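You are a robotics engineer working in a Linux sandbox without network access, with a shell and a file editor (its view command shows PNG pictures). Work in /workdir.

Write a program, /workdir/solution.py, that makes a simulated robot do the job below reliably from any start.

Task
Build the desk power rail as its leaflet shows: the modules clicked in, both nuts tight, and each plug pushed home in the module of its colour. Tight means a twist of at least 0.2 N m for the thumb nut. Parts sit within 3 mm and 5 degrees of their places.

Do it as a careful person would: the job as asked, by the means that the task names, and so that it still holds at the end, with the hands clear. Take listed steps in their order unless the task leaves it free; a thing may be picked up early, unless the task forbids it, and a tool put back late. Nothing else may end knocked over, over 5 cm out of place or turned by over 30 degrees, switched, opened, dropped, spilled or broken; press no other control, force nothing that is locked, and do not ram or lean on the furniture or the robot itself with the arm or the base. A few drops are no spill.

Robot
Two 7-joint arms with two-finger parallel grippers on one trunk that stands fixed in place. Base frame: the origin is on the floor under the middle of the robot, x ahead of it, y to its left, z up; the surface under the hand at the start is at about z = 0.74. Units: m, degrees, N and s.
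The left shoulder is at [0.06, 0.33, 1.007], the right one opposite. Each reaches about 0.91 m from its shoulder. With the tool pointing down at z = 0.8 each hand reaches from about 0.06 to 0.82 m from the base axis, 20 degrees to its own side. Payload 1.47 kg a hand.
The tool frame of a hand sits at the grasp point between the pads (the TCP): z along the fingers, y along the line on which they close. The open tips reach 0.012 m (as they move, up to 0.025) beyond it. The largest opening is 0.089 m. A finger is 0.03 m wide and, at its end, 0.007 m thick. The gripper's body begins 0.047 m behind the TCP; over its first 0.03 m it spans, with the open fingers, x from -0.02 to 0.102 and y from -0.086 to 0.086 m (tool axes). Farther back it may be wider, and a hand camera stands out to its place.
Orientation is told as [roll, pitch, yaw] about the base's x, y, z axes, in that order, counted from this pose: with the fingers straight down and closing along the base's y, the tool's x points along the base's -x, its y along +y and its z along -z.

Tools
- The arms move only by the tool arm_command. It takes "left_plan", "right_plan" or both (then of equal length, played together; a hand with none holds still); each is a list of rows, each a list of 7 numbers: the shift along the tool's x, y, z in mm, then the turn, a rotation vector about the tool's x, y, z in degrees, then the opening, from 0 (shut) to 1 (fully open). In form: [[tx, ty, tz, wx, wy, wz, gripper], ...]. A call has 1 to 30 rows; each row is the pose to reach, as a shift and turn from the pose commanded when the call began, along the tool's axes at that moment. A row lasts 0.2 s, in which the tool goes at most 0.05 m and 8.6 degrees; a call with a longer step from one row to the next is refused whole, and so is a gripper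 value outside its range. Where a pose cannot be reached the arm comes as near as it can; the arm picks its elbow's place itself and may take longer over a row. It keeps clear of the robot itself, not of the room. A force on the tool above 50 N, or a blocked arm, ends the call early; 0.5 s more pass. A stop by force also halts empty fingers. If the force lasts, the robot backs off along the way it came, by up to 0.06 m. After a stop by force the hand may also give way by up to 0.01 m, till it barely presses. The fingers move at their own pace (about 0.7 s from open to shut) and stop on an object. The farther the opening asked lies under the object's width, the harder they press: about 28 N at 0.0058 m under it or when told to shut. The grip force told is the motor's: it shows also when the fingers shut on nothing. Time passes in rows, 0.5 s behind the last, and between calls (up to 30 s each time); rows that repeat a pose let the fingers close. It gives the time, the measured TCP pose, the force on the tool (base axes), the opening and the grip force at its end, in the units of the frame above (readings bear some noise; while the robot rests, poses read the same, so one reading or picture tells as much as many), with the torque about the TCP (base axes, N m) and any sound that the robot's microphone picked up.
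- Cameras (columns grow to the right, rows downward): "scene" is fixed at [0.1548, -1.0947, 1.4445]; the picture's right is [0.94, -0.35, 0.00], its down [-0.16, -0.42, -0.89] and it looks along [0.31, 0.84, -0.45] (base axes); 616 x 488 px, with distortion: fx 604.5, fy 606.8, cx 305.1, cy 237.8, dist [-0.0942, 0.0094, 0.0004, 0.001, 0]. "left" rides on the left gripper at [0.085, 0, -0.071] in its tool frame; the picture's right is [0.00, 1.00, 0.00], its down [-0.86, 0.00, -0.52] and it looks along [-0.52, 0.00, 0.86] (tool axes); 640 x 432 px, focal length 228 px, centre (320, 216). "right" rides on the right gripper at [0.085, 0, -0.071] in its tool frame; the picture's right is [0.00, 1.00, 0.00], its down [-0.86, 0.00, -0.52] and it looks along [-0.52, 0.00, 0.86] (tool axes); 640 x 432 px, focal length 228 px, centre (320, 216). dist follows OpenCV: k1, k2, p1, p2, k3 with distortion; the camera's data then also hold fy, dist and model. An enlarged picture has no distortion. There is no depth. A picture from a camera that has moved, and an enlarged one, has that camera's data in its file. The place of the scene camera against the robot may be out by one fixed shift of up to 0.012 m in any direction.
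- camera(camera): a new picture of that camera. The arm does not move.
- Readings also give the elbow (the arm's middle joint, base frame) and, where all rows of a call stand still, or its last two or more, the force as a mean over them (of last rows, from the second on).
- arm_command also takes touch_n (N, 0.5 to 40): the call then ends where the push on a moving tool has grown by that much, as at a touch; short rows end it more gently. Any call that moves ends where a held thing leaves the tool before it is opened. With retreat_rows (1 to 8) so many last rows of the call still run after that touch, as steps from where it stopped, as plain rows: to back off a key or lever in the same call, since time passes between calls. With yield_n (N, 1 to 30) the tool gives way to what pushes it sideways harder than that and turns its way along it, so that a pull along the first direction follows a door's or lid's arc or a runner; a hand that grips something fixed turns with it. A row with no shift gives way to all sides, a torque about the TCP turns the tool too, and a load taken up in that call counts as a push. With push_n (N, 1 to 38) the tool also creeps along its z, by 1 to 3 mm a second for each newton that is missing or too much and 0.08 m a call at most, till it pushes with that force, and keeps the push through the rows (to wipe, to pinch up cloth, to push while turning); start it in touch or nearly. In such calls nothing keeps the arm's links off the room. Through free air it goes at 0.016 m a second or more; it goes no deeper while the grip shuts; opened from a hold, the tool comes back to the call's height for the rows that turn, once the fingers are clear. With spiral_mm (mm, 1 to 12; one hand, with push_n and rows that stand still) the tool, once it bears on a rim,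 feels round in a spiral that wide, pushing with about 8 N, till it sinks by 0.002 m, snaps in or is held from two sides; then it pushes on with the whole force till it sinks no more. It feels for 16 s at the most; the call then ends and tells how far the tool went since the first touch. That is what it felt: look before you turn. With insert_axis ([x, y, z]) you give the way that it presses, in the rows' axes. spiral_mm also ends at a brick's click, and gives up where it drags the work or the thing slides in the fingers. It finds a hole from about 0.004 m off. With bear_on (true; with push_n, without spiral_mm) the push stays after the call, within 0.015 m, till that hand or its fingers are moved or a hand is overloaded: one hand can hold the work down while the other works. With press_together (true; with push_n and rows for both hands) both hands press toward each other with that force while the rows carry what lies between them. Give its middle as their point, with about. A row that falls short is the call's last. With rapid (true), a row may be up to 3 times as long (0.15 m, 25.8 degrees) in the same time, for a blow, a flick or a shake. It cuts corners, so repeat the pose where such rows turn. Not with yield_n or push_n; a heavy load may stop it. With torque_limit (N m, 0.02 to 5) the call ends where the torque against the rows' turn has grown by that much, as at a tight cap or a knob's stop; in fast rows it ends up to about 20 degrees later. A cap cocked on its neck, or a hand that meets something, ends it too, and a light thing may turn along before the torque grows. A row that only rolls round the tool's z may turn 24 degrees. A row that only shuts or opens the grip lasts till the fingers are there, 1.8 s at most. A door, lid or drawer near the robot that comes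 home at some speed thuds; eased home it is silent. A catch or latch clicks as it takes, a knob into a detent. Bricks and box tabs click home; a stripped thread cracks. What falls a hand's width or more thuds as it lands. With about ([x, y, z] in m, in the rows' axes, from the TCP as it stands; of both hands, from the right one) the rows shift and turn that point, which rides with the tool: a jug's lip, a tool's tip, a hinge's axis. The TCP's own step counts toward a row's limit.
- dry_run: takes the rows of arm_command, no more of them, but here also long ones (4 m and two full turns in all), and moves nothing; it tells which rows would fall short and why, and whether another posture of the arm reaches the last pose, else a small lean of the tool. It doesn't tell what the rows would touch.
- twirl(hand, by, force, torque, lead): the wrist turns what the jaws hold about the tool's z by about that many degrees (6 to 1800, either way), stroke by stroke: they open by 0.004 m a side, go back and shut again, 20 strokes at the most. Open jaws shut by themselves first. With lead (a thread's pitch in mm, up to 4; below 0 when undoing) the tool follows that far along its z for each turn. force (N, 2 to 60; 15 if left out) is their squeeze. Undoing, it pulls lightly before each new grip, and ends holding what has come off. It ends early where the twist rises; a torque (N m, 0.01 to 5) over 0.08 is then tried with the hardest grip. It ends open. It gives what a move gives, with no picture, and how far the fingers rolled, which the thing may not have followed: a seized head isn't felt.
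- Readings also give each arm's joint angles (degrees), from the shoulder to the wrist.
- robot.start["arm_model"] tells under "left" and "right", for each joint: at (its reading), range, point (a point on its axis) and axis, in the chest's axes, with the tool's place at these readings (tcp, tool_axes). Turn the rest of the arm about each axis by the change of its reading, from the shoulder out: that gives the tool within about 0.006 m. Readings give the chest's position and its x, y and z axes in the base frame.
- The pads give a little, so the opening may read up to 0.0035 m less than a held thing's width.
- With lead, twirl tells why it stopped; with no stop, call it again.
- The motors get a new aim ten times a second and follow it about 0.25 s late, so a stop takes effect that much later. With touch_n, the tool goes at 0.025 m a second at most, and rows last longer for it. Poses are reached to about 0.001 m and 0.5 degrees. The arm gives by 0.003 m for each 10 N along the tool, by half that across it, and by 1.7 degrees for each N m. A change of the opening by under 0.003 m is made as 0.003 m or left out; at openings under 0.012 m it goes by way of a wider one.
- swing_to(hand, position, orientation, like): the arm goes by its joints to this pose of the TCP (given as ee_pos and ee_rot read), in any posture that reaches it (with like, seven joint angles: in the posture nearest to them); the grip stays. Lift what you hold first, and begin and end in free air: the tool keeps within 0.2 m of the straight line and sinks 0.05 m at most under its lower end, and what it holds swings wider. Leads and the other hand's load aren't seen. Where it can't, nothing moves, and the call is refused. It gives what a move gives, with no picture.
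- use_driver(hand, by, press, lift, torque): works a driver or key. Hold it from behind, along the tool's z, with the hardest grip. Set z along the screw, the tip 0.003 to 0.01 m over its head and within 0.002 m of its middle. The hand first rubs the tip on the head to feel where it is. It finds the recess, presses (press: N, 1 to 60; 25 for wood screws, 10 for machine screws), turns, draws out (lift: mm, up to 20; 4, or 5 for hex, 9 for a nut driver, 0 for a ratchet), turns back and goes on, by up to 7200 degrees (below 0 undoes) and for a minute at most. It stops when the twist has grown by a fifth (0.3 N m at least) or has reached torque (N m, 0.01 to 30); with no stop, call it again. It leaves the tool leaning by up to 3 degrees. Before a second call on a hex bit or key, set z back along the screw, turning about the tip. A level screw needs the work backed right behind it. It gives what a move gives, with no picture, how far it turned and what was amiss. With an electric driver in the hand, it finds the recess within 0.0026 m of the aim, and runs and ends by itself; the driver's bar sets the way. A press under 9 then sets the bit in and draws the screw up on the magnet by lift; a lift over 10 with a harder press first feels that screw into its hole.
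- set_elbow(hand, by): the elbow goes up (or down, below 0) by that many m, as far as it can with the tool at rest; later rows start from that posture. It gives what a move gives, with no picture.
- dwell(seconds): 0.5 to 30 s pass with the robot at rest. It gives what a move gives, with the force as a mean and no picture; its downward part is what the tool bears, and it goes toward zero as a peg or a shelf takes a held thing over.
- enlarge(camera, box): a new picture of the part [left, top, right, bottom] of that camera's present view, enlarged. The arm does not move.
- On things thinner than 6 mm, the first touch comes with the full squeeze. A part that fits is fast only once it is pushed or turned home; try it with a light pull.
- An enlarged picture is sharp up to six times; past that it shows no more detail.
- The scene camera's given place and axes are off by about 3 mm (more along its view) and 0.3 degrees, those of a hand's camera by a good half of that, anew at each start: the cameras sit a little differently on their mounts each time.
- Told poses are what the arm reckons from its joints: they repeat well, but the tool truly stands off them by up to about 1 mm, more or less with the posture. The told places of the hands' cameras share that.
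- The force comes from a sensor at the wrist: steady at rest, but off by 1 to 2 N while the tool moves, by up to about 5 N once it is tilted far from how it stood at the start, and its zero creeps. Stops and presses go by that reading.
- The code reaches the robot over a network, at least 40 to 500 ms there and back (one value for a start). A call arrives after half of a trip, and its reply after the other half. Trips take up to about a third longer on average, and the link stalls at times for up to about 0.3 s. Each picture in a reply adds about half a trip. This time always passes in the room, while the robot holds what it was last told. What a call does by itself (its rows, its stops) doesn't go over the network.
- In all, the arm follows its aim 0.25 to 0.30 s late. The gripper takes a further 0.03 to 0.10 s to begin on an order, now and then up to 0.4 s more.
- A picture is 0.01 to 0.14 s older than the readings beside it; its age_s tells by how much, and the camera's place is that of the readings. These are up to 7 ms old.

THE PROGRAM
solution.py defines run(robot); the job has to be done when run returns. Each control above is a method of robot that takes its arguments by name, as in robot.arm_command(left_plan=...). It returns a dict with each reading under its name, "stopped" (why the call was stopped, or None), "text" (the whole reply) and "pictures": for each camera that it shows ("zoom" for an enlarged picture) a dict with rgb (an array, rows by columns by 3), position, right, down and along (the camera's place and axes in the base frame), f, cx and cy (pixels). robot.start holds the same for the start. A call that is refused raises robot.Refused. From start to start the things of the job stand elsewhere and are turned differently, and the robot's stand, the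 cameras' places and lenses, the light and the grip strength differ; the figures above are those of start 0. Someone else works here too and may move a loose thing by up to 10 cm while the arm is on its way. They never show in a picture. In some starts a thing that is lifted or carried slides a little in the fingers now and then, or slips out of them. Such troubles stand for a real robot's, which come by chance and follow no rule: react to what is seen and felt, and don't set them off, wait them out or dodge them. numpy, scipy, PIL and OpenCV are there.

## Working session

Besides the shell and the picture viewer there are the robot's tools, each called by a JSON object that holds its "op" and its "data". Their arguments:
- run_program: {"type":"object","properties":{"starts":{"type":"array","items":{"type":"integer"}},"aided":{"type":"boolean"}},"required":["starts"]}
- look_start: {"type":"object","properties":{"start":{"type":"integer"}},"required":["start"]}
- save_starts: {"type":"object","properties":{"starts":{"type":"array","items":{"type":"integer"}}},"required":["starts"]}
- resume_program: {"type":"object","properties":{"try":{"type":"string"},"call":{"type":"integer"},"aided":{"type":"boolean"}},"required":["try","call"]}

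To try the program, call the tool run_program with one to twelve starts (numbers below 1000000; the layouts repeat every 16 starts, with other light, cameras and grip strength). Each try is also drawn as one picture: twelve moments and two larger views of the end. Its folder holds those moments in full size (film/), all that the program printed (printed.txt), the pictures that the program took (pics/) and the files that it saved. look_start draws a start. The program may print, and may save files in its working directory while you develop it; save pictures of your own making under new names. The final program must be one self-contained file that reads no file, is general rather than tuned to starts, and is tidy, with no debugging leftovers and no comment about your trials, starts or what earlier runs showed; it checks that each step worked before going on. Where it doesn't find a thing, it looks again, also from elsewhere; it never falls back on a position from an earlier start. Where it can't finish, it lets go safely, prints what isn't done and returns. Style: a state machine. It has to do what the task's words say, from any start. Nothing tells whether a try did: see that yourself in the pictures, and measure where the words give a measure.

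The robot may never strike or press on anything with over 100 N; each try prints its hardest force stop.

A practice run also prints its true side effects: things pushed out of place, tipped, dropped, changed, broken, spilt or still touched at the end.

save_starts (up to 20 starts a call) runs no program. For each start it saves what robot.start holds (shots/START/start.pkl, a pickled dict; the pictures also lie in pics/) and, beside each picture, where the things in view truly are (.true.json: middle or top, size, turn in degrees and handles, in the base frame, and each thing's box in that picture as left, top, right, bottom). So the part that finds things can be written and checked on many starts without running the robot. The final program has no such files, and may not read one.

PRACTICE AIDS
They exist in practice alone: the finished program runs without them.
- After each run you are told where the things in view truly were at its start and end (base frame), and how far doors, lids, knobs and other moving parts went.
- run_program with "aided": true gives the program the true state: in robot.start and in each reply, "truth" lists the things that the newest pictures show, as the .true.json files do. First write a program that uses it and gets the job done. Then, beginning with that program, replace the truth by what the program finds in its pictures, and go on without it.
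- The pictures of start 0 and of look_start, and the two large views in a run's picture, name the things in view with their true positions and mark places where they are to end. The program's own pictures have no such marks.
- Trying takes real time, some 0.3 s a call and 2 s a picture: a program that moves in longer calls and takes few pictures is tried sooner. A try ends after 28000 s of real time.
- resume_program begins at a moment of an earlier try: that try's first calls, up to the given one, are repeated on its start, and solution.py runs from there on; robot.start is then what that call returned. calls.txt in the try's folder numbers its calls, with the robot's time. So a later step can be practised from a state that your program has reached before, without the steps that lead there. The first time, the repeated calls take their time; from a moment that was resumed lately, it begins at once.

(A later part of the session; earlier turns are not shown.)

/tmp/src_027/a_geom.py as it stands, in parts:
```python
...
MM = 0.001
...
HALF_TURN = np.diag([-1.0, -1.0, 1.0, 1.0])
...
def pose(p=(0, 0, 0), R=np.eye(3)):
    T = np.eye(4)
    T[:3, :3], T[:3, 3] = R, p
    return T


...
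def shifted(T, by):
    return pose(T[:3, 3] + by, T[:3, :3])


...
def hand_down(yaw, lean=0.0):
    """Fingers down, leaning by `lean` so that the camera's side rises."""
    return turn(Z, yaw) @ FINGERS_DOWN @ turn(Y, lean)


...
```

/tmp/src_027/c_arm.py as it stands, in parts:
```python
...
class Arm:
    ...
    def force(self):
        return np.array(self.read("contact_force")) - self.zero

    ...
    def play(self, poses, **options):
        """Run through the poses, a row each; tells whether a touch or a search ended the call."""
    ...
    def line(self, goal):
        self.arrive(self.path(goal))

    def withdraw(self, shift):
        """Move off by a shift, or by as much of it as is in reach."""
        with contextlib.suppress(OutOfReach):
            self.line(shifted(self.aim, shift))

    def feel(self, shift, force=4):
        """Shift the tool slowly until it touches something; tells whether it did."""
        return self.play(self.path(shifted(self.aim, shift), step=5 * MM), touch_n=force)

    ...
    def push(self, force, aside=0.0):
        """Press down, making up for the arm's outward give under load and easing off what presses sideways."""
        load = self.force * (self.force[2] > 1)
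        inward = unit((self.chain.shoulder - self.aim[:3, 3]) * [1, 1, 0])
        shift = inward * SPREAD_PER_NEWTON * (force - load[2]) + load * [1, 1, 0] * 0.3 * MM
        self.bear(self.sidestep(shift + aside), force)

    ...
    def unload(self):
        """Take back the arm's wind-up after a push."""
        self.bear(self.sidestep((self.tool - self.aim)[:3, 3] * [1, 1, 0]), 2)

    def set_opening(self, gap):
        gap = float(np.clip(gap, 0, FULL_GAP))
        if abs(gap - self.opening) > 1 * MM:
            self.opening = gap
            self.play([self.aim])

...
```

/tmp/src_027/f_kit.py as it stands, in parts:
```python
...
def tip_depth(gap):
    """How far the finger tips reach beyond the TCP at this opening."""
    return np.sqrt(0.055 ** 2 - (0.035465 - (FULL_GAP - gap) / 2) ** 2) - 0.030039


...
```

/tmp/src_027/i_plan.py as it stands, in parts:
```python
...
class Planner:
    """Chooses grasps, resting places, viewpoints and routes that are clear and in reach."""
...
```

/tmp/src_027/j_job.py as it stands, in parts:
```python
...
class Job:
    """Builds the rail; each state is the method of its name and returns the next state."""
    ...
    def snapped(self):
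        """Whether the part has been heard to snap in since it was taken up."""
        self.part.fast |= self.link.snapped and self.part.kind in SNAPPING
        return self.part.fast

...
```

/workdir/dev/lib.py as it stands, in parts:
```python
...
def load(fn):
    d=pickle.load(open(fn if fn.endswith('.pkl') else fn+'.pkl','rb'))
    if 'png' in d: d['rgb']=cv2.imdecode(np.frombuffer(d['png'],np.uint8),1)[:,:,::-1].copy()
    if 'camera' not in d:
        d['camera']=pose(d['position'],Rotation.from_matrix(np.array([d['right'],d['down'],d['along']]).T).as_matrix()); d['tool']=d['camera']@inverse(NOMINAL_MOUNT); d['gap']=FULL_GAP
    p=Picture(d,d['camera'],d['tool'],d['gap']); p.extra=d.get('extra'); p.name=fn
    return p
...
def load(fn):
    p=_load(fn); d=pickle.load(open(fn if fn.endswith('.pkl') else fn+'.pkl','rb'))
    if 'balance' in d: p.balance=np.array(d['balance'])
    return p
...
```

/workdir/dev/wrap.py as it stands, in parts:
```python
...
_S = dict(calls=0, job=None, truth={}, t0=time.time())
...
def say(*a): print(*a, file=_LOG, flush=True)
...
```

```bash
cd /workdir && cat src/i_plan.py; cat dev/build.py; cat dev/seg.py
```

```text
# ------------------------------------------------------ planning grasps and moves

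PAD_WIDTH, HOVER, MARGINS = 32.6 * MM, 45 * MM, (14 * MM, 7 * MM)
LEAN_RANGE, DROP_ANGLE = (-35, 64), 15

# For each kind of part: the axes along which the fingers may close as it goes in, how far the hand may
# lean then, and the heights (mm) above its seat at which it is lined up, under which its lowest point has
# found the way in, and under which it is home.
Fitting = collections.namedtuple("Fitting", "axes lean entry inside home")
FITTINGS = {"module": Fitting("y", 16, 32, 10.5, 1.8), "block": Fitting("xy", 21, 42, 6, 5),
            "fascia": Fitting("y", 11, 29, 2.2, 2.2), "nut": Fitting("xy", 26, 17, 8.5, 1.8),
            "plug": Fitting("xy", 61, 21, -1.5, 2.2)}

# `hold` is the tool's pose in the part's frame, `goal` the pose that the part is to be given.
Move = collections.namedtuple("Move", "part arm hold width opening goal final")


def hand_boxes(gap, opening=None):
    return np.concatenate([finger_boxes(gap, opening), HAND_BOXES])


def tilts(poses):
    return np.degrees(np.arccos(np.clip(-poses[..., 2, 2], -1, 1)))


def raised(poses, height):
    return np.array([shifted(T, height * way_out(T)) for T in poses])


@functools.cache
def holds(shape):
    """For each line along which the fingers can close: its name, the width, tool poses and their costs."""
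    if shape is NUT:
        lines = [("x", turn(Z, yaw), 25.2 * MM, box(0, 1, (5, 15))) for yaw in range(0, 180, 30)]
    elif shape is FASCIA:
        lines = [("y", turn(Z, 90), 52 * MM, box(0, 50, (0, 11)))]
        lines += [("one bar", turn(Z, 90), 5.6 * MM, box((y, y), 50, (0, 11))) for y in (-23.2, 23.2)]
    else:
        size = shape.bounds[1] - shape.bounds[0]
        lines = []
        for axis, name in enumerate("xy" if shape is SWITCH else "xyz"):
            wide = np.array([b for b in shape.boxes if axis == 2 or b[1, axis] - b[0, axis] > size[axis] - 1.5 * MM])
            face = np.array([wide[:, 0].min(axis=0), wide[:, 1].max(axis=0)])
            lines.append((name, np.roll(np.eye(3), -axis, axis=1), size[axis], np.roll(face, -axis, axis=1)))
    groups = []
    for name, axes, width, face in lines:
        centre, size = axes @ face.mean(axis=0), face[1] - face[0]
        points = np.array(list(itertools.product([0], *[np.linspace(-0.47, 0.47, 14)] * 2))) * size @ axes.T
        shifts = np.array(list(itertools.product(np.arange(-10.5, 11, 1.75), [0], np.arange(-14, 12, 1.5)))) * MM
        poses, costs = [], []
        for side, spin in itertools.product((1, -1), range(0, 360, 5)):
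            closing, approach = side * axes[:, 0], turn(axes[:, 0], spin) @ -axes[:, 2]
            R = np.column_stack([np.cross(closing, approach), closing, approach])
            local = points @ R - shifts[:, None]
            cover = ((np.abs(local[..., 0]) < PAD_WIDTH / 2) & (local[..., 2] < 0)).mean(axis=1)
            keep = cover > (0.32 if shape is NUT else 0.2)
            poses += [pose(centre + R @ (shift - tip_depth(width) * Z), R) for shift in shifts[keep]]
            costs += list(1.5 * np.maximum(0.7 - cover[keep], 0) + np.abs(shifts[keep] / MM) @ [0.02, 0, 0.004])
        by_its_pin = name == "z" and shape.rounding > 0
        groups.append((name, width, np.array(poses), np.array(costs) + 1.5 * by_its_pin))
    return groups


def best_of_each_turn(poses, costs):
    """Indices of the cheapest pose for each rotation, the cheapest first."""
    order = np.argsort(costs)
    keys = np.round(poses[order, :3, :3].reshape(len(order), 9), 3) + 0.0
    return order[np.sort(np.unique(keys, axis=0, return_index=True)[1])]


def tightness(gaps):
    """The cost of passing close to things; infinite where the hand would touch."""
    return np.where(gaps > 1.2 * MM, 0.8 * (1 - np.minimum(gaps / (4.5 * MM), 1)), np.inf)


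class Planner:
    """Chooses grasps, resting places, viewpoints and routes that are clear and in reach."""

    def __init__(self, bench, arms):
        self.bench, self.arms = bench, arms
        self.chance, self.whim = np.random.default_rng(0), 0.0

    def vary(self, count):
        """Noise on costs, so that a retry is not the same try again."""
        return self.whim * self.chance.random(count)

    @staticmethod
    def strain(arm, poses, height=HOVER):
        """The cost of an arm's posture at these poses and above them; infinite out of reach or by the other arm."""
        slack = arm.chain.solve(np.concatenate([poses, raised(poses, height)]))[1].reshape(2, -1).min(axis=0)
        parked = np.linspace(arm.chain.shoulder, arm.home[:3, 3], 6)[:, :2] * [1, -1]
        hand = np.array([poses[:, :2, 3] - back * poses[:, :2, 2] for back in (0, 0.25)])
        elbow_room = np.linalg.norm(hand[:, :, None] - parked, axis=-1).min(axis=(0, 2))
        slack = np.minimum(slack, (elbow_room - 0.17) / (4 * MM))
        return np.where(slack > 5, np.maximum(30 - slack, 0) / 30, np.inf)

    def grasps(self, part, margin):
        """The clear grasps of a part where it lies, in groups as `holds` gives them."""
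        room = self.bench.room(part)
        for name, width, poses, costs in holds(part.shape):
            tools = part.pose @ poses
            corner = np.abs(tools[:, 2, 0]) * (PAD_WIDTH / 2 - 2 * MM)
            tips = tools[:, 2, 3] + tip_depth(width) * tools[:, 2, 2] - corner
            keep = (tilts(tools) < 62) & (np.abs(tools[:, 2, 1]) < 0.78) & (tips > part.shape.lowest(part.pose))
            if keep.any():
                tools = tools[keep]
                cost = costs[keep] + tightness(room.clearance(hand_boxes(width, width + margin), tools, 5 * MM))
                cost += 0.012 * tilts(tools) + np.abs(tools[:, 2, 1]) + self.vary(len(cost))
                if np.isfinite(cost).any():
                    yield name, width, poses[keep][np.isfinite(cost)], cost[np.isfinite(cost)]

    def seats(self, part):
        """The poses in which a part counts as being in its place."""
        step = 30 if part.kind == "nut" else 360 if part.label or part.kind == "plug" else 180
        return [self.bench.seat(part) @ pose(R=turn(Z, yaw)) for yaw in range(0, 360, step)]

    def direct(self, part, grasps, margin):
        """The best move that takes a part straight to its seat, or None."""
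        fitting, room, options = FITTINGS[part.kind], self.bench.room(part), []
        for (name, width, poses, costs), seat in itertools.product(grasps, self.seats(part)):
            keep = tilts(seat @ poses) < fitting.lean
            if name in fitting.axes and keep.any():
                tools = seat @ poses[keep]
                cost = costs[keep] + tightness(room.clearance(hand_boxes(width, width + 8 * MM), tools, 5 * MM))
                cost += 0.05 * tilts(tools) - 0.15 * tools[:, :3, 0] @ seat[:3, 0] * (part.kind == "module")
                options += [(cost[i], poses[keep][i], width, seat)
                            for i in best_of_each_turn(tools, cost) if np.isfinite(cost[i])]
        options = sorted(options, key=first)[:150]
        if not options:
            return None
        costs, poses, widths, seats = map(np.array, zip(*options))
        totals = np.array([costs + self.strain(arm, part.pose @ poses) + 1.5 * self.strain(arm, seats @ poses)
                           + 0.3 * (arm.sign * part.pose[1, 3] < 0) for arm in self.arms])
        a, i = np.unravel_index(totals.argmin(), totals.shape)
        if np.isfinite(totals[a, i]):
            return Move(part, self.arms[a], poses[i], widths[i], widths[i] + margin, seats[i], True)

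    def lean_to_seat(self, part, T):
        """How far the hand would lean to seat a part that it took up in this pose; 180 degrees if it could not."""
        actual, part.pose = part.pose, T
        move = self.direct(part, self.grasps(part, MARGINS[0]), MARGINS[0])
        part.pose = actual
        return tilts(move.goal @ move.hold) if move else 180

    @staticmethod
    def set_downs(part, width, poses):
        """For each face that these grasps can bring down: the hand's leans and their costs."""
        closing = poses[0, :3, 1]
        across = Z if abs(closing[2]) < 0.5 else X
        hand = np.vstack([corners(b) for b in hand_boxes(width)])
        for up in (turn(closing, spin) @ across for spin in (0, 90, 180, 270)):
            rise = abs(up[2]) if part.kind == "block" else up[2]
            if part.kind == "plug" and abs(rise) > 0.5 or part.kind == "fascia" and rise < 0.5:
                continue
            wanted = np.degrees(np.arctan2(poses[:, :3, 0] @ up, -poses[:, :3, 2] @ up))
            for slant in (0,) if part.kind == "fascia" else (0, 0.5 * DROP_ANGLE, DROP_ANGLE):
                leans = wanted - slant * np.sign(wanted)
                tool_up = np.column_stack([np.sin(np.radians(leans)), 0 * leans, -np.cos(np.radians(leans))])
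                part_up = np.einsum("njk,nk->nj", poses[:, :3, :3], tool_up)
                gaps = (tool_up @ hand.T).min(axis=1) + (poses[:, :3, 3] * part_up).sum(axis=1) \
                    - (part_up @ part.shape.hull.T).min(axis=1)
                costs = 10 * (1 - rise) + 0.5 * abs(up[1]) + 0.012 * np.abs(leans) + 0.025 * slant + tightness(gaps)
                yield leans, np.where((leans > LEAN_RANGE[0]) & (leans < LEAN_RANGE[1]), costs, np.inf)

    def resting_place(self, part, arm, hold, width, lean, start):
        """A free pose on the table for the part in this hold, where an arm that reaches its seat can take it."""
        bench, seat = self.bench, self.bench.seat(part)
        room, level = bench.room(part), bench.rail[2, 3] + TABLE * MM
        spots = apply(bench.rail, np.array(list(itertools.product(range(-300, 301, 50), (-145, -205), [TABLE]))) * MM)
        others = Room(bench.known(part) + [(BOARD, bench.rail)])
        spots = spots[others.distances(spots).min(axis=1) > 55 * MM]
        above = np.array([pose(p + 0.03 * Z, hand_down(180)) for p in (seat[:3, 3] + 0.03 * Z, *spots)])
        strains = np.array([self.strain(other, above) for other in self.arms])
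        onward = (strains[:, :1] + strains[:, 1:]).min(axis=0) + 2 * np.linalg.norm(spots - seat[:3, 3], axis=1)
        goals = np.array([part.shape.resting(hand_down(yaw, lean) @ hold[:3, :3].T, spot, level)
                          for spot in spots for yaw in range(0, 360, 30)]).reshape(-1, 4, 4)
        tools = goals @ hold
        costs = np.repeat(onward, 12) + 2 * np.linalg.norm(tools[:, :3, 3] - start[:3, 3], axis=1)
        costs += self.vary(len(tools)) + 0.1 * (1 - tools[:, :3, 1] @ start[:3, 1])
        costs += np.where(others.clearance(part.shape.solids, goals) > 12 * MM, 0, np.inf)
        costs += 3 * tightness(others.clearance(hand_boxes(width, width + 12 * MM), tools) / 3)
        costs += np.where(room.clearance(HAND_BOXES, tools) > 4 * MM, 0, np.inf)
        keep = np.isfinite(costs)
        if keep.any():
            costs[keep] += 1.5 * self.strain(arm, tools[keep])
            best = [i for i in best_of_each_turn(goals, costs) if np.isfinite(costs[i])]
            if part.kind == "plug":
                best.sort(key=lambda i: costs[i] + 0.05 * self.lean_to_seat(part, goals[i]))
            return goals[best[0]] if best else None

    def transfer(self, part, grasps, margin):
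        """The best move that sets a part down on the table, as nearly upright as can be, or None."""
        options = []
        for _, width, poses, costs in grasps:
            for leans, extra in self.set_downs(part, width, poses):
                options += [(costs[i] + extra[i], poses[i], width, leans[i])
                            for i in best_of_each_turn(poses, costs + extra) if np.isfinite(extra[i])]
        if not options:
            return None
        costs, poses, widths, leans = map(np.array, zip(*sorted(options, key=first)[:600]))
        totals = np.array([costs + self.strain(arm, part.pose @ poses) + 0.3 * (arm.sign * part.pose[1, 3] < 0)
                           for arm in self.arms])
        for a, i in list(zip(*np.unravel_index(np.argsort(totals, axis=None), totals.shape)))[:8]:
            if np.isfinite(totals[a, i]):
                goal = self.resting_place(part, self.arms[a], poses[i], widths[i], leans[i], part.pose @ poses[i])
                if goal is not None:
                    return Move(part, self.arms[a], poses[i], widths[i], widths[i] + margin, goal, False)

    def next_move(self, part, may_seat=True):
        """A move that brings the part to its seat or nearer to being seated, or None."""
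        for margin in MARGINS:
            grasps = list(self.grasps(part, margin))
            move = may_seat and self.direct(part, grasps, margin) or self.transfer(part, grasps, margin)
            if move:
                return move

    def put_away(self, move):
        """A place on the table for a part that is already in the hand, or None."""
        part, start = move.part, move.arm.tool
        ways = [(costs[0], leans[0]) for leans, costs in self.set_downs(part, move.width, move.hold[None])]
        for cost, lean in sorted(ways)[:3]:
            goal = self.resting_place(part, move.arm, move.hold, move.width, lean if np.isfinite(cost) else 0, start)
            if goal is not None:
                return move._replace(goal=goal, final=False)

    def viewpoints(self, place, baseline=0.16):
        """An arm and two poses of its tool from which the camera sees the place."""
        options = []
        jitter = 0.08 * (self.vary(3) - self.whim / 2)
        for yaw, lean, back, height in itertools.product((180, 135, -135, 90, -90), (0, 15, 30, 45),
                                                         (-0.08, -0.04, 0, 0.05, 0.1, 0.15), (0.2, 0.27)):
            R = hand_down(yaw, lean)
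            eyes = place + jitter + np.array([[-back, side * baseline / 2, height] for side in (-1, 1)])
            local = (place - eyes) @ R @ NOMINAL_MOUNT[:3, :3]
            if (np.abs(local[:, :2] / local[:, 2:] - [0, -0.3]) < [0.8, 0.36]).all():
                cost = abs(yaw % 360 - 180) / 90 + abs(lean - 15) / 45 + 8 * abs(back) + 30 * height
                options.append((cost, [pose(eye - R @ NOMINAL_MOUNT[:3, 3], R) for eye in eyes]))
        costs, pairs = map(np.array, zip(*options))
        tools = pairs.reshape(-1, 4, 4)
        blocked = np.where(self.bench.room().clearance(hand_boxes(FULL_GAP), tools) > 14 * MM, 0, np.inf)
        totals = np.array([costs + (self.strain(arm, tools, 0) + blocked).reshape(-1, 2).sum(axis=1)
                           + 0.3 * (arm.sign * place[1] < 0) for arm in self.arms])
        a, i = np.unravel_index(totals.argmin(), totals.shape)
        if not np.isfinite(totals[a, i]):
            raise Setback("no view of the place is in reach")
        return self.arms[a], sorted(pairs[i], key=lambda T: apart(T, self.arms[a].aim)[0])

    def upright(self, tips, gap, yaws, present):
        """An arm, the present one if it can, and a pose of its tool with the finger tips straight down at a place."""
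        tools = np.array([pose(tips + tip_depth(gap) * Z, hand_down(heading(self.bench.rail) + yaw)) for yaw in yaws])
        costs = tightness(self.bench.room().clearance(hand_boxes(gap), raised(tools, 3 * MM), 5 * MM))
        costs += [apart(T, present.aim)[1] / 500 for T in tools]
        totals = np.array([costs + self.strain(arm, tools) + 0.5 * (arm is not present) for arm in self.arms])
        a, i = np.unravel_index(totals.argmin(), totals.shape)
        if not np.isfinite(totals[a, i]):
            raise Setback("there is no room for the fingers")
        return self.arms[a], tools[i]

    def route(self, arm, goal, load=None):
        """Rows that go up, across and down to the goal, no higher than it takes to be clear."""
        room = self.bench.room(*([load.part] if load else [])) if self.bench.rail is not None else None
        start, step, best = arm.aim, 25 * MM if load else ROW_SHIFT, (-np.inf, None)
        carried = [(hand_boxes(*sorted([arm.gap, arm.opening])), np.eye(4))]
        if load:
            carried.append((load.part.shape.solids, inverse(load.hold)))
        for lift in np.array([0, 12, 25, 40, 60, 85, 120, 160]) * MM:
            top = min(start[2, 3], goal[2, 3]) + lift
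            up, over = (shifted(T, max(top - T[2, 3], 0) * Z) for T in (start, goal))
            for wind in (0, -1, 1):
                across = np.array([up, *arm.path(over, up, 15 * MM, wind)])
                if room and any(room.clearance(boxes, across @ T).min() < 12 * MM for boxes, T in carried):
                    continue
                legs = [(a, b, w) for a, b, w in ((start, up, 0), (up, over, wind), (over, goal, 0))
                        if w or apart(a, b)[0] > 0.5 * MM or apart(a, b)[1] > 0.3]
                rows = [T for a, b, w in legs for T in arm.path(b, a, step, w)] or [goal]
                slack = arm.follows(rows)
                best = max(best, (slack, rows), key=first)
                if slack > 4:
                    return rows
        if best[0] > -20:
            return best[1]
import glob,sys,pickle,base64
src=''.join(open(f).read() for f in sorted(glob.glob('/workdir/src/[a-j]_*.py')))
if 'final' not in sys.argv:
    w=open('/workdir/dev/wrap.py').read()
    for a in sys.argv[1:]:
        if a.endswith('.pkl'):
            s=pickle.load(open(a,'rb')); n=int(a.split('start')[1].split('/')[0])%16
            st=pickle.load(open(f'/workdir/shots/{n}/start.pkl','rb')); st={k:v for k,v in st.items() if k not in('pictures','truth')}
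            w=w.replace('RESUME = None','RESUME = %r'%base64.b64encode(pickle.dumps((s,st))).decode()); print('resume at call',s['calls'],s['state'])
        elif a.endswith('.py'): w+=open(a).read()
    src+=w
open('/workdir/solution.py','w').write(src)
compile(src,'solution.py','exec')
import sys,re
d,a,b=sys.argv[1],int(sys.argv[2]),int(sys.argv[3]); c=0
import glob
for l in open(glob.glob('/workdir/runs/%s*/log.txt'%d)[0]):
    m=re.match(r'\s+#(\d+)',l)
    if m: c=int(m[1])
    if a<=c<=b and not l.endswith(' picture\n'):
        l=re.sub(r"stopped in row (\d+) \(\w+ hand\): ",r'STOP\1 ',l).replace('the force on the tool changed by as much as was asked','touch').replace('it sank and bears again, or is held from two sides','sank').replace("tool went since the first touch",'went').replace("'push_n'",'P').replace("'touch_n'",'T').replace("'spiral_mm'",'S').replace(', ',',')
        print(re.sub(' +',' ',l.rstrip())[:230])
```

```bash
cd /workdir && cat dev/wrap.py; for r in 024_start208 024_start213 023_start200; do n=$(grep -n "PRESS" runs/$r/log.txt | head -1 | cut -d: -f1); sed -n "$((n-16)),$((n+14))p" runs/$r/log.txt | grep -v picture | sed 's/  */ /g' | cut -c1-170; echo; done
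```

```text
# ---- development logging
import pickle, time, traceback, os
_LOG = open('log.txt', 'w')
_S = dict(calls=0, job=None, truth={}, t0=time.time())
np.set_printoptions(precision=1, suppress=True, linewidth=250)
def say(*a): print(*a, file=_LOG, flush=True)
def _notes(reply):
    return [l[:150] for l in reply['text'].split('\n') if l and not l.startswith(('left_', 'right_', 'time', 'chest')) and 'joints allow' not in l]
def _p(T): return '%s r%s' % (T[:3, 3] / MM, rotvec(T[:3, :3]))
_call = Link.__call__
def _logged(self, name, **k):
    _S['calls'] += 1
    r = _call(self, name, **k)
    job = _S['job']
    for t in r.get('truth', []): _S['truth'].setdefault(t['name'], {}); _S['last'] = r['truth']
    if name in ('camera', 'enlarge'): return r
    side = k.get('hand') or ('left' if 'left_plan' in k else 'right')
    g = lambda n: r[f'{side}_{n}']
    opts = {a: (np.round(b, 2).tolist() if not isinstance(b, str) else b) for a, b in k.items() if not a.endswith('_plan') and a not in ('hand', 'like', 'position', 'orientation', 'insert_axis')}
    n = [x.replace('; the commanded pose', '|').split('|')[0] for x in _notes(r)]
    say('    #%d t%.0f %s %s%s %s' % (_S['calls'], r['time'], side[0], name[:3], len(k.get(side + '_plan', [])), opts or ''), np.array(g('ee_pos')) / MM, g('ee_rot'), 'F', g('contact_force'), 'gap %.1f' % (g('finger_gap') / MM), 'J', np.round(g('joint angles')).astype(int).tolist(), n or '')
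    return r
Link.__call__ = _logged
_wrap = Arm.wrap
def _keep(self, shot):
    p = _wrap(self, shot); p.name = 'p%04d' % _S['calls']
    pickle.dump(dict(f=p.f, cx=p.centre[0], cy=p.centre[1], camera=p.camera, tool=p.tool, gap=p.gap, balance=self.balance, extra=_S.pop('last', None),
                     png=cv2.imencode('.png', p.rgb[:, :, ::-1])[1].tobytes()), open(p.name + '.pkl', 'wb'))
    say('    #%d picture' % _S['calls'])
    return p
Arm.wrap = _keep
def _snapshot(job, state):
    b = job.bench; ix = lambda p: None if p is None else b.parts.index(p)
    return dict(state=state.name, rail=b.rail, parts=[{k: v for k, v in vars(p).items() if k not in ('shape', 'looks')} for p in b.parts],
                arms=[{k: (v if k != 'told_mounts' else v[-20:]) for k, v in vars(a).items() if k not in ('link', 'chain')} for a in job.arms], arm=job.arms.index(job.arm), part=ix(job.part),
                move=None if job.move is None else (ix(job.move.part), job.arms.index(job.move.arm), *job.move[2:]), whim=job.planner.whim,
                job={k: v for k, v in vars(job).items() if k not in ('link', 'bench', 'arms', 'planner', 'arm', 'part', 'move')}, calls=_S['calls'])
def _restore(job, s):
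    b = job.bench; b.rail = s['rail']
    for p, d in zip(b.parts, s['parts']): vars(p).update(d)
    for a, d in zip(job.arms, s['arms']): vars(a).update(d)
    job.arm = job.arms[s['arm']]; job.part = None if s['part'] is None else b.parts[s['part']]
    job.move = None if s['move'] is None else Move(b.parts[s['move'][0]], job.arms[s['move'][1]], *s['move'][2:])
    job.planner.whim = s['whim']; vars(job).update(s['job']); _S['calls'] = s['calls']
    return State[s['state']]
def _state(state):
    f = getattr(Job, state.name.lower())
    def g(self):
        say('%s %s  call %d t%.0f real %.0f' % (state.name, self.part.name if self.part else '', _S['calls'], self.link.readings['time'], time.time() - _S['t0']))
        pickle.dump(_snapshot(self, state), open('s%04d_%s.pkl' % (_S['calls'], state.name), 'wb'))
        try: r = f(self)
        except MISHAPS as e:
            say('  !!SETBACK', state.name, self.part.name if self.part else '', e if isinstance(e, Setback) else 'EXCEPTION ' + traceback.format_exc()); raise
        if state is State.PLAN and self.move:
            m = self.move; say('  move', m.part.name, m.arm.side, 'final' if m.final else 'transfer', 'w%.0f' % (m.width / MM), 'lean %.0f>%.0f' % (tilts(m.part.pose @ m.hold), tilts(m.goal @ m.hold)), 'goal', _p(m.goal))
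        if state is State.LOCATE: say('  located', self.part.middle / MM, 'tilt %.0f' % angle(self.part.pose[:3, 2], Z), 'head %.0f' % heading(self.part.pose), self.part.sure_of_way)
        if state is State.FIND_RAIL: say('  rail', _p(self.bench.rail))
        if state is State.SURVEY: say('  survey', [(p.name[:10], None if p.pose is None else np.round(p.middle / MM).astype(int).tolist()) for p in self.bench.parts if not p.placed])
        return r
    setattr(Job, state.name.lower(), g)
for _s in State:
    if _s is not State.DONE: _state(_s)
def _trace(owner, name, fmt):
    f = getattr(owner, name) if owner else globals()[name]
    def g(*a, **k):
        r = f(*a, **k); say('  ' + name, fmt(r, *a, **k)); return r
    setattr(owner, name, g) if owner else globals().__setitem__(name, g)
_trace(None, 'held_pose', lambda r, part, hold, pic: '%.2f shift(tool) %s' % (r[0], _p(inverse(pic.tool) @ r[1] @ hold)))
_trace(None, 'pose_under_hand', lambda r, part, pic, scr: '%.2f moved %s' % (r[0], (apply(r[1], part.shape.middle) - part.middle) / MM))
_trace(Bench, 'find_fascia', lambda r, *a: '%.2f %s' % (r[0], _p(r[1])))
_trace(None, 'find_rail', lambda r, pic: '%.2f %s' % (r[0], _p(r[1])))
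_trace(Bench, 'sight_rail', lambda r, b, place, *a, **k: '%.2f off %s r%s' % (r[0], (apply(r[1] @ inverse(b.rail), place) - place) / MM, rotvec((inverse(b.rail) @ r[1])[:3, :3])))
_trace(Bench, 'offset_from_seat', lambda r, *a: 'None' if r is None else _p(r))
_trace(Bench, 'examine', lambda r, b, part, *a, **k: '%s %.2f %s tilt %.0f' % (part.name, r[0], apply(r[1], part.shape.middle) / MM, angle(r[1][:3, 2], Z)))
_trace(Job, 'height_over_seat', lambda r, j: '%.1f' % r)
_trace(Arm, 'calibrate', lambda r, a: '%s %s' % (r, _p(inverse(NOMINAL_MOUNT) @ a.mount)))
_fit = fit
def fit(*a, **k):
    r = _fit(*a, **k)
    import sys
    who = sys._getframe(1).f_code.co_name
    if who in ('pick', 'locate', 'find_rail'): say('  fit', who, '%.2f' % r[1], 'moved', (apply(r[0], a[0].middle) - apply(a[1], a[0].middle)) / MM, '%.1f deg' % apart(r[0], a[1])[1])
    return r
RESUME = None
def run(robot):
    job = _S['job'] = Job(robot) if RESUME is None else None
    try:
        if RESUME is None: job.run()
        else:
            import base64
            s, first_readings = pickle.loads(base64.b64decode(RESUME))
            robot.start.update({k: v for k, v in first_readings.items() if k not in robot.start})
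            job = _S['job'] = Job(robot); job.run(_restore(job, s))
    except Exception:
        say(traceback.format_exc()); raise
    say('END', job.trouble, [p.name for p in job.bench.parts if not p.placed])
 #406 t855 l arm5 {'push_n': 15} [530.8 -47.1 800.5] [-0.7, 0.4, 90.3] F [-0.4, -2.2, 15.3] gap 44.8 J [31, 36, 9, 95, -8, 48, -46] 
 #407 t857 l arm5 {'push_n': 22} [530.8 -47. 800.4] [-0.9, 0.4, 90.3] F [-1.4, -0.4, 22.3] gap 44.8 J [31, 36, 9, 95, -8, 48, -46] 
 #408 t859 l arm5 {'push_n': 2} [531. -47.4 800.4] [-0.5, -0.3, 90.3] F [-2.1, 0.8, 2.4] gap 44.8 J [31, 37, 9, 94, -8, 50, -46] 
 height_over_seat 0.5
 #409 t860 l arm1 [531.2 -47.4 798.6] [0.0, -0.1, 90.3] F [0.5, 0.5, 0.2] gap 53.2 J [31, 37, 9, 94, -8, 50, -46] 
 #410 t862 l arm6 [530.8 -47.2 843.9] [-0.1, 0.0, 90.3] F [0.4, 0.0, -0.2] gap 53.2 J [30, 33, 10, 92, -7, 55, -47] 
VERIFY network module call 410 t862 real 1145
 #411 t866 l arm18 [ 360.8 419.6 1002.6] [-0.3, 0.1, -180.0] F [0.2, 0.0, 0.3] gap 53.2 J [-2, -33, -12, 140, -7, 72, -10] 
 #412 t868 l arm1 [359.7 420.1 999. ] [-0.3, 0.0, 180.0] F [0.5, 0.1, 0.0] gap 53.2 J [-2, -33, -12, 141, -7, 72, -10] 
 #413 t871 r arm14 [ 467.1 -118.4 884.2] [0.2, 14.9, -179.9] F [0.4, -0.8, 0.3] gap 57.2 J [-9, -4, 39, 139, -10, 31, 38] 
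 #414 t872 r arm1 [ 467.3 -118.7 884.5] [0.1, 15.0, -179.9] F [0.6, -0.8, 0.4] gap 88.8 J [-9, -4, 39, 139, -10, 31, 38] 
 #416 t875 r arm9 [466.8 41.3 885.1] [0.1, 15.0, -179.9] F [0.4, -0.8, 0.1] gap 88.8 J [5, 19, 43, 115, -35, 45, 69] 
 sight_rail 0.59 off [ 0.3 -0.4 -0.1] r[ 0. -0.1 0.1]
 offset_from_seat [1.3 0.1 1.4] r[ 0.7 -0.3 -0. ]
PRESS network module call 417 t875 real 1156
 #418 t879 r arm8 [531.2 -40. 830.5] [0.1, 0.1, 179.8] F [-0.5, -0.4, 0.3] gap 0.0 J [-4, 32, 41, 106, -26, 52, 49] 
 #419 t881 r arm5 {'touch_n': 4} [530.1 -39.3 816.8] [0.2, 0.2, 179.9] F [-0.6, -0.4, 0.7] gap 0.0 J [-3, 33, 40, 107, -27, 50, 50] ['stopped in row 5 (right hand): the f
 #420 t882 r arm5 {'push_n': 6} [530.5 -39.8 816.8] [0.0, 0.5, 179.9] F [1.3, 0.2, 4.6] gap 0.0 J [-3, 33, 40, 107, -27, 49, 50] 
 #421 t884 r arm5 {'push_n': 6} [530.7 -37.5 816.8] [0.2, 0.4, 179.8] F [-1.7, -2.3, 6.0] gap 0.0 J [-3, 33, 39, 107, -27, 50, 50] ['heard: snap']
 #422 t886 r arm5 {'push_n': 15} [530.6 -37.6 816.8] [0.1, 0.5, 179.8] F [-1.4, -2.2, 14.6] gap 0.0 J [-3, 33, 39, 107, -27, 50, 50] 
 #423 t888 r arm5 {'push_n': 22} [530.1 -38.3 816.3] [0.0, 0.8, 179.7] F [-1.1, -2.7, 22.2] gap 0.0 J [-3, 33, 39, 107, -28, 49, 50] 
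 #424 t890 r arm5 {'push_n': 2} [530.4 -38.3 816.5] [0.1, 0.2, 179.9] F [-1.1, -0.7, 2.6] gap 0.0 J [-3, 33, 39, 107, -27, 50, 50] 
 #425 t892 r arm6 [529.7 -38.7 860.2] [0.1, 0.2, 179.9] F [-0.3, -0.5, 0.5] gap 0.0 J [-4, 28, 41, 105, -23, 55, 47] 
VERIFY network module call 425 t892 real 1193
 #426 t894 r arm8 [ 467.4 -118.6 886. ] [0.1, 15.1, -179.9] F [0.1, -0.9, 0.2] gap 0.0 J [-16, -4, 45, 139, -8, 31, 36] 
 #427 t896 r arm1 [ 467.7 -118.3 886.1] [0.1, 15.0, -179.8] F [0.3, -0.9, 0.3] gap 88.8 J [-16, -4, 45, 139, -8, 31, 36] 
 #429 t898 r arm9 [467. 41.9 885.8] [0.1, 15.0, -179.9] F [0.6, -1.1, 0.1] gap 88.8 J [3, 20, 46, 115, -36, 46, 70] 

 height_over_seat 2.4
 #404 t843 l arm5 {'push_n': 6} [529.9 3. 802.6] [-0.6, 0.3, 90.2] F [0.6, -4.6, 6.1] gap 44.8 J [14, 33, 24, 103, -18, 47, -43] 
 #405 t844 l arm5 {'push_n': 15} [529.9 2.9 802.5] [-0.7, 0.3, 90.1] F [0.5, -2.7, 15.0] gap 44.8 J [14, 33, 24, 103, -18, 47, -43] 
 #406 t846 l arm5 {'push_n': 22} [529.8 2.9 802.4] [-0.9, 0.2, 90.1] F [-1.6, -1.1, 22.9] gap 44.8 J [14, 33, 24, 103, -18, 46, -43] 
 #407 t848 l arm5 {'push_n': 2} [529.9 2.8 802.5] [-0.6, -0.1, 90.2] F [2.1, -2.0, 2.0] gap 44.8 J [14, 33, 24, 103, -18, 47, -43] 
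 height_over_seat 2.4
 #408 t849 l arm1 [529.7 2.8 801.1] [-0.1, -0.3, 90.1] F [0.1, -0.7, 0.2] gap 53.2 J [14, 34, 24, 102, -18, 48, -43] 
 #409 t851 l arm6 [529.4 2.7 846.4] [-0.2, -0.3, 90.2] F [0.1, -0.7, 0.0] gap 53.2 J [13, 29, 25, 101, -16, 53, -45] 
VERIFY network module call 409 t851 real 1125
 #410 t855 l arm16 [466.5 -67.7 885.9] [0.0, 14.8, -179.9] F [0.2, -0.8, 0.1] gap 53.2 J [38, 18, 10, 112, -21, 43, 62] 
 #411 t857 l arm1 [466.2 -67.6 885.5] [0.0, 14.8, 180.0] F [0.1, -0.7, 0.0] gap 88.8 J [38, 18, 10, 112, -21, 43, 62] 
 #413 t860 l arm9 [466.3 92.8 886. ] [0.1, 15.0, 180.0] F [0.1, -0.7, 0.0] gap 88.8 J [27, -1, 5, 136, -15, 32, 44] 
 sight_rail 0.58 off [-0.1 -0. -0.2] r[0. 0.1 0. ]
 offset_from_seat [ 0.7 -0.2 4.4] r[0. 2.7 0. ]
PRESS network module call 414 t860 real 1133
 #415 t864 l arm8 [530.1 10.1 833.7] [0.0, -0.1, 179.9] F [0.2, -0.7, 0.0] gap 0.0 J [27, 28, 8, 103, -5, 50, 37] 
 #416 t865 l arm5 {'touch_n': 4} [529.9 10.6 819.6] [0.0, 0.0, 179.9] F [0.2, -1.0, 0.9] gap 0.0 J [27, 29, 8, 104, -5, 48, 38] ['stopped in row 5 (left hand): the force 
 #417 t867 l arm5 {'push_n': 6} [529.9 10.6 819.5] [0.0, 0.2, 179.9] F [-0.8, -0.1, 6.5] gap 0.0 J [27, 29, 8, 104, -5, 48, 38] 
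 #418 t869 l arm5 {'push_n': 6} [529.9 10.9 819.5] [0.0, 0.2, 179.9] F [0.1, 0.4, 6.3] gap 0.0 J [27, 29, 8, 104, -5, 48, 38] 
 #419 t871 l arm5 {'push_n': 15} [529.7 11.3 819.4] [0.2, 0.4, 179.9] F [-0.5, 0.5, 15.6] gap 0.0 J [27, 28, 8, 104, -5, 47, 38] 
 #420 t873 l arm5 {'push_n': 22} [529.7 11.7 819.3] [0.3, 0.6, 180.0] F [-2.9, 2.0, 23.1] gap 0.0 J [27, 28, 8, 104, -5, 47, 38] 
 #421 t874 l arm5 {'push_n': 28} [529. 12.2 818.9] [0.5, 1.0, -180.0] F [-2.6, 2.0, 27.8] gap 0.0 J [27, 28, 8, 105, -5, 46, 38] 
 #422 t876 l arm5 {'push_n': 33} [529.3 13.1 815.4] [0.8, 1.0, 179.9] F [-0.4, 2.2, 31.5] gap 0.0 J [27, 28, 8, 106, -5, 45, 37] ['heard: snap']
 #423 t878 l arm5 {'push_n': 2} [529.6 12.8 815.6] [0.1, 0.2, 179.9] F [0.5, -0.9, 3.1] gap 0.0 J [27, 29, 8, 104, -5, 47, 37] 
 #424 t880 l arm6 [529. 13. 859.2] [0.0, -0.1, 179.9] F [0.1, -0.6, 0.0] gap 0.0 J [27, 25, 8, 102, -4, 53, 37] 
VERIFY network module call 424 t880 real 1181
 #425 t882 l arm8 [466.1 92.6 885.1] [0.1, 14.8, 179.8] F [-0.1, -0.6, 0.1] gap 0.0 J [27, -1, 6, 136, -14, 32, 44] 
 #426 t884 l arm1 [466.4 92.2 885.5] [0.1, 14.8, 179.8] F [0.2, -0.7, 0.1] gap 88.8 J [27, -1, 6, 136, -14, 32, 44] 

 height_over_seat 1.0
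 #362 t828 l arm5 {'push_n': 6} [530.5 1.8 801.6] [-0.4, 0.0, 90.2] F [-0.6, -4.2, 5.7] gap 44.9 J [27, 32, 9, 103, -7, 46, -50] 
 #363 t830 l arm5 {'push_n': 15} [530.5 1.9 801.5] [-0.5, 0.0, 90.2] F [-1.1, -1.8, 14.4] gap 44.9 J [27, 32, 9, 103, -7, 46, -50] 
 #364 t832 l arm5 {'push_n': 22} [530.3 1.9 801.3] [-1.0, 0.0, 90.2] F [-1.4, 0.3, 21.5] gap 44.9 J [27, 31, 9, 103, -7, 45, -50] 
 #365 t834 l arm5 {'push_n': 2} [530.7 1.5 801.4] [-0.4, -0.6, 90.2] F [-4.3, 1.9, 3.3] gap 44.9 J [27, 32, 9, 102, -8, 46, -50] 
 height_over_seat 0.6
 #366 t837 l arm1 [530.5 1.6 801.3] [-0.6, -0.6, 90.2] F [0.1, -0.3, -0.1] gap 53.1 J [27, 32, 9, 103, -8, 46, -50] 
 #367 t839 l arm6 [530.1 1.6 843.2] [-0.2, -0.4, 90.2] F [0.0, -0.3, -0.1] gap 53.1 J [26, 28, 10, 101, -6, 52, -51] 
VERIFY network module call 367 t839 real 1070
 #368 t844 l arm16 [467.3 -67.7 886. ] [-0.1, 14.9, 180.0] F [0.0, -0.3, -0.1] gap 53.1 J [52, 18, -5, 112, -14, 42, 58] 
 #369 t845 l arm1 [467.4 -67.5 885.9] [-0.2, 14.9, 179.9] F [0.1, -0.4, 0.0] gap 88.8 J [52, 18, -5, 112, -14, 42, 58] 
 #371 t849 l arm9 [466.3 92.2 886.1] [-0.1, 14.9, 180.0] F [0.2, -0.3, -0.2] gap 88.8 J [43, -1, -10, 136, -15, 33, 44] 
 sight_rail 0.62 off [ 0.2 -0. -0.3] r[-0. -0. -0.]
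 offset_from_seat [ 1.4 -0. 1.4] r[ 0.4 0.3 -0. ]
PRESS network module call 372 t849 real 1078
 #373 t853 l arm8 [530.3 10.1 831.4] [-0.1, 0.0, -179.8] F [0.4, -0.3, -0.1] gap 0.0 J [41, 28, -8, 103, 5, 50, 31] 
 #374 t855 l arm5 {'touch_n': 4} [530.2 10.2 816.9] [-0.2, 0.1, -179.8] F [0.0, -0.3, 0.9] gap 0.0 J [41, 29, -8, 103, 5, 48, 31] ['stopped in row 5 (left hand): the forc
 #375 t857 l arm5 {'push_n': 6} [530.2 10.2 816.8] [0.0, 0.3, -179.8] F [-0.4, 0.2, 6.2] gap 0.0 J [41, 29, -8, 104, 5, 47, 31] ['heard: snap']
 #376 t859 l arm5 {'push_n': 6} [530.3 12.4 817. ] [0.3, 0.3, -179.8] F [-0.4, -1.5, 6.8] gap 0.0 J [41, 29, -8, 104, 5, 47, 31] 
 #377 t861 l arm5 {'push_n': 15} [530.3 11.6 816.7] [0.6, 0.6, -179.9] F [-0.4, -1.9, 14.4] gap 0.0 J [41, 29, -7, 105, 5, 46, 31] 
 #378 t863 l arm5 {'push_n': 22} [530.1 11.4 816.5] [0.8, 0.8, -180.0] F [-0.8, -1.2, 20.8] gap 0.0 J [41, 28, -7, 105, 5, 46, 31] 
 #379 t865 l arm5 {'push_n': 2} [530.1 10.9 816.7] [-0.1, 0.2, -179.8] F [-1.5, 0.8, 3.8] gap 0.0 J [41, 29, -7, 104, 5, 47, 31] 
 #380 t867 l arm6 [530. 11.2 860.3] [-0.1, 0.1, -179.8] F [0.3, 0.0, 0.1] gap 0.0 J [41, 25, -8, 102, 4, 53, 32] 
VERIFY network module call 380 t867 real 1115
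 #381 t869 l arm8 [466.5 -68.1 886.2] [-0.1, 14.7, 179.9] F [0.1, -0.5, -0.1] gap 0.0 J [56, 18, -9, 112, -12, 41, 56] 
 #382 t871 l arm1 [466.6 -67.8 885.9] [-0.1, 14.7, 179.9] F [0.3, -0.6, -0.2] gap 88.8 J [56, 18, -9, 112, -12, 41, 56] 
 #384 t875 l arm9 [466.9 92.1 885.4] [0.0, 14.9, 180.0] F [0.3, -0.3, -0.3] gap 88.8 J [47, -1, -14, 136, -15, 33, 44] 
```

```bash
cd /workdir && python3 - <<'E'
import pickle,base64
st=pickle.load(open('shots/7/start.pkl','rb')); st={k:v for k,v in st.items() if k not in('pictures','truth')}
head='''
FIRST=%r
def _job(robot):
    import base64
    say(robot.start['text'])
    robot.start.update({k: v for k, v in pickle.loads(base64.b64decode(FIRST)).items() if k not in robot.start})
    job=_S['job']=Job(robot); return job
'''%base64.b64encode(pickle.dumps(st)).decode()
open('dev/probe_head.txt','w').write(head)
open('dev/x_probe.py','w').write(head+'''
def run(robot):
    job=_job(robot); arm=job.arms[0]; arm.opening=0.0; arm.zero=arm.force
    top=arm.aim.copy()
    try:
        arm.feel(-19*MM*Z); touch=arm.tool; arm.push(6); arm.push(6)
        for f in (15,22,28,33):
            arm.push(f)
            if job.link.snapped and f>20: break
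        arm.unload()
    except Setback as e: say('SETBACK',e)
    arm.withdraw(30*MM*Z)
    tips=touch[:3,3]-tip_depth(0.0)*Z
    g=pose([top[0,3],top[1,3],tips[2]-11*MM+tip_depth(18*MM)],hand_down(180))
    arm.line(shifted(g,40*MM*Z)); arm.set_opening(20*MM); arm.feel(-40*MM*Z); arm.set_opening(1*MM)
    for i in range(6): arm.play([shifted(arm.aim,1.0*MM*Z)]*3)
    arm.set_opening(20*MM); arm.withdraw(50*MM*Z)
''')
E
python3 dev/build.py dev/x_probe.py
```

```text
(no output)
```

{"op": "resume_program", "data": {"try": "027_start231", "call": 889}}

```text
start 231: the program crashed; ended at 1990 s after 10 calls; force stops 3, the hardest at 70 N; side effects: none; picture: runs/029_start231/film.png
truly, at the start (base frame, m): end block middle [0.696, -0.059, 0.769], turned 53.0 degrees; end block middle [0.709, 0.113, 0.769], turned 142.0 degrees; rail fascia middle [0.625, 0.115, 0.763], turned -90.0 degrees; switch module middle [0.43, 0.293, 0.764], turned 176.0 degrees; white socket module middle [0.716, 0.489, 0.772], turned 20.0 degrees; white socket module middle [0.571, 0.482, 0.772], turned 54.0 degrees; red socket module middle [0.465, 0.37, 0.772], turned 133.0 degrees; blank module middle [0.577, -0.156, 0.769], turned 124.0 degrees; usb module middle [0.6, -0.195, 0.772], turned -90.0 degrees; phone module middle [0.703, -0.251, 0.769], turned 162.0 degrees; network module middle [0.428, -0.239, 0.751], turned 59.0 degrees; audio module middle [0.495, -0.146, 0.769], turned 144.0 degrees; video module middle [0.532, -0.312, 0.754], turned -32.0 degrees; thumb nut middle [0.606, -0.314, 0.747], turned -107.0 degrees; thumb nut middle [0.548, -0.234, 0.765], turned 3.0 degrees; red charger middle [0.71, 0.415, 0.787], turned -90.0 degrees
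truly, at the end (base frame, m): end block middle [0.537, -0.065, 0.779], turned -90.0 degrees; end block middle [0.538, 0.297, 0.779], turned -90.0 degrees; rail fascia middle [0.536, 0.117, 0.787], turned -90.0 degrees; switch module middle [0.537, 0.254, 0.784], turned 90.0 degrees; white socket module middle [0.537, 0.208, 0.782], turned -90.0 degrees; white socket module middle [0.537, 0.162, 0.782], turned 90.0 degrees; red socket module middle [0.537, 0.116, 0.782], turned -90.0 degrees; blank module middle [0.537, 0.081, 0.782], turned -90.0 degrees; usb module middle [0.537, 0.058, 0.782], turned -90.0 degrees; phone module middle [0.537, 0.035, 0.782], turned -90.0 degrees; network module middle [0.537, 0.012, 0.782], turned -90.0 degrees; audio module middle [0.537, -0.011, 0.782], turned -90.0 degrees; video module middle [0.537, -0.034, 0.782], turned -90.0 degrees; thumb nut middle [0.533, -0.065, 0.8], turned -24.0 degrees; thumb nut middle [0.534, 0.297, 0.8], turned 112.0 degrees; red charger middle [0.598, 0.18, 0.77], turned -7.0 degrees
Traceback (most recent call last):
  File "solution.py", line 2413, in run
    arm.line(shifted(g,40*MM*Z)); arm.set_opening(20*MM); arm.feel(-40*MM*Z); arm.set_opening(1*MM)
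    ~~~~~~~~^^^^^^^^^^^^^^^^^^^^
  File "solution.py", line 327, in line
    self.arrive(self.path(goal))
    ~~~~~~~~~~~^^^^^^^^^^^^^^^^^
  File "solution.py", line 316, in arrive
    self.play(poses)
    ~~~~~~~~~^^^^^^^
  File "solution.py", line 287, in play
    raise OutOfReach("a pose was out of reach")
<run_path>.OutOfReach: a pose was out of reach
```

```bash
cd /workdir && cat dev/x_short.py; grep -n -E "^(CHOOSE|LOCATE) " runs/028_start230/log.txt | tail -10; ls runs/028_start230/s*CHOOSE.pkl | tail -6; grep -n "class Part" -A40 src/*.py | head -70
```

```text
_r0 = _restore
def _restore(job, s):
    st = _r0(job, s)
    if job.seat is None and job.move is not None: job.seat = job.move.goal
    _S['limit'] = s['calls'] + 125
    return st
_ch = Job.choose
def _choose(self):
    if _S['calls'] > _S.get('limit', 1e9): return State.FINISH
    return _ch(self)
Job.choose = _choose
989:LOCATE second thumb nut  call 611 t1321 real 1778
1052:CHOOSE second thumb nut  call 655 t1577 real 2223
1053:LOCATE red charger  call 655 t1577 real 2223
1104:CHOOSE red charger  call 687 t1643 real 2328
1105:LOCATE usb stick  call 687 t1643 real 2328
1157:CHOOSE usb stick  call 720 t1710 real 2435
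1158:LOCATE network tester  call 720 t1710 real 2435
1209:CHOOSE network tester  call 752 t1778 real 2538
1210:LOCATE video stick  call 752 t1778 real 2538
1303:CHOOSE video stick  call 810 t1925 real 2865
runs/028_start230/s0611_CHOOSE.pkl
runs/028_start230/s0655_CHOOSE.pkl
runs/028_start230/s0687_CHOOSE.pkl
runs/028_start230/s0720_CHOOSE.pkl
runs/028_start230/s0752_CHOOSE.pkl
runs/028_start230/s0810_CHOOSE.pkl
src/f_kit.py:76:class Part:
src/f_kit.py-77-    """One loose thing of the kit: what it is, where it belongs and where it was last seen."""
src/f_kit.py-78-
src/f_kit.py-79-    def __init__(self, name, kind, colour, shape, x, z, label=None, stand=None):
src/f_kit.py-80-        self.name, self.kind, self.colour, self.shape = name, kind, colour, shape
src/f_kit.py-81-        self.seat = pose(np.array([x, 0, z]) * MM)
src/f_kit.py-82-        self.label, self.stand, self.looks = label, stand, (shape, colour)
src/f_kit.py-83-        self.pose = self.last_seen = None
src/f_kit.py-84-        self.sure_of_way = self.delivered = self.fast = self.placed = False
src/f_kit.py-85-
src/f_kit.py-86-    @property
src/f_kit.py-87-    def middle(self):
src/f_kit.py-88-        return apply(self.pose, self.shape.middle)
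src/f_kit.py-89-
src/f_kit.py-90-    def forget(self):
src/f_kit.py-91-        if self.pose is not None:
src/f_kit.py-92-            self.last_seen, self.pose = self.middle, None
src/f_kit.py-93-
src/f_kit.py-94-
src/f_kit.py-95-def leaflet_parts():
src/f_kit.py-96-    """The parts in the order of the leaflet's steps."""
src/f_kit.py-97-    top = FLOOR + MODULE_HEIGHT
src/f_kit.py-98-    plate = FLOOR + BLOCK_HEIGHT + PLATE
src/f_kit.py-99-    return [
src/f_kit.py-100-        Part("switch module", "module", "black", SWITCH, -138, FLOOR),
src/f_kit.py-101-        Part("first white socket module", "module", "white", SOCKET, -92, FLOOR),
src/f_kit.py-102-        Part("second white socket module", "module", "white", SOCKET, -46, FLOOR),
src/f_kit.py-103-        Part("red socket module", "module", "red", SOCKET, 0, FLOOR, label="middle"),
src/f_kit.py-104-        Part("blank module", "module", "white", module(22.2), 34.5, FLOOR),
src/f_kit.py-105-        Part("usb module", "module", "orange", port(5.8, 13.3), 57.5, FLOOR, label="end"),
src/f_kit.py-106-        Part("phone module", "module", "yellow", port(7.8, 10.4), 80.5, FLOOR, label="end"),
src/f_kit.py-107-        Part("network module", "module", "blue", port(9.2, 12.9), 103.5, FLOOR, label="end"),
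src/f_kit.py-108-        Part("audio module", "module", "green", JACK, 126.5, FLOOR, label="end"),
src/f_kit.py-109-        Part("video module", "module", "purple", port(5.8, 15.3), 149.5, FLOOR, label="end"),
src/f_kit.py-110-        Part("first end block", "block", "grey", BLOCK, -STUD_X, FLOOR),
src/f_kit.py-111-        Part("second end block", "block", "grey", BLOCK, STUD_X, FLOOR),
src/f_kit.py-112-        Part("fascia", "fascia", "grey", FASCIA, 0, plate - 11),
src/f_kit.py-113-        Part("first thumb nut", "nut", "gold", NUT, -STUD_X, plate),
src/f_kit.py-114-        Part("second thumb nut", "nut", "gold", NUT, STUD_X, plate),
src/f_kit.py-115-        Part("red charger", "plug", "red", CHARGER, 0, top, stand=-300),
src/f_kit.py-116-        Part("usb stick", "plug", "orange", USB_STICK, 57.5, top, stand=-240),
```

```bash
cd /workdir && cat > dev/x_rev.py <<'E'

_seats = Planner.seats
def _rev(self, part):
    s = _seats(self, part)
    return [T @ HALF_TURN for T in s] if part.kind == 'plug' else s
Planner.seats = _rev
_lg = Job.let_go
def _pull(self):
    arm = self.arm
    if self.move.final and self.part.kind == 'plug':
        say('PULLTEST', self.part.name, 'snapped', self.snapped())
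        a0 = arm.aim
        for i in range(8):
            arm.play([shifted(arm.aim, 0.7 * MM * Z)] * 3)
            if arm.force[2] < -3: break
        arm.push(15); arm.unload()
    _lg(self)
Job.let_go = _pull
E
python3 dev/build.py runs/028_start230/s0655_CHOOSE.pkl dev/x_rev.py
```

```text
resume at call 655 CHOOSE
```

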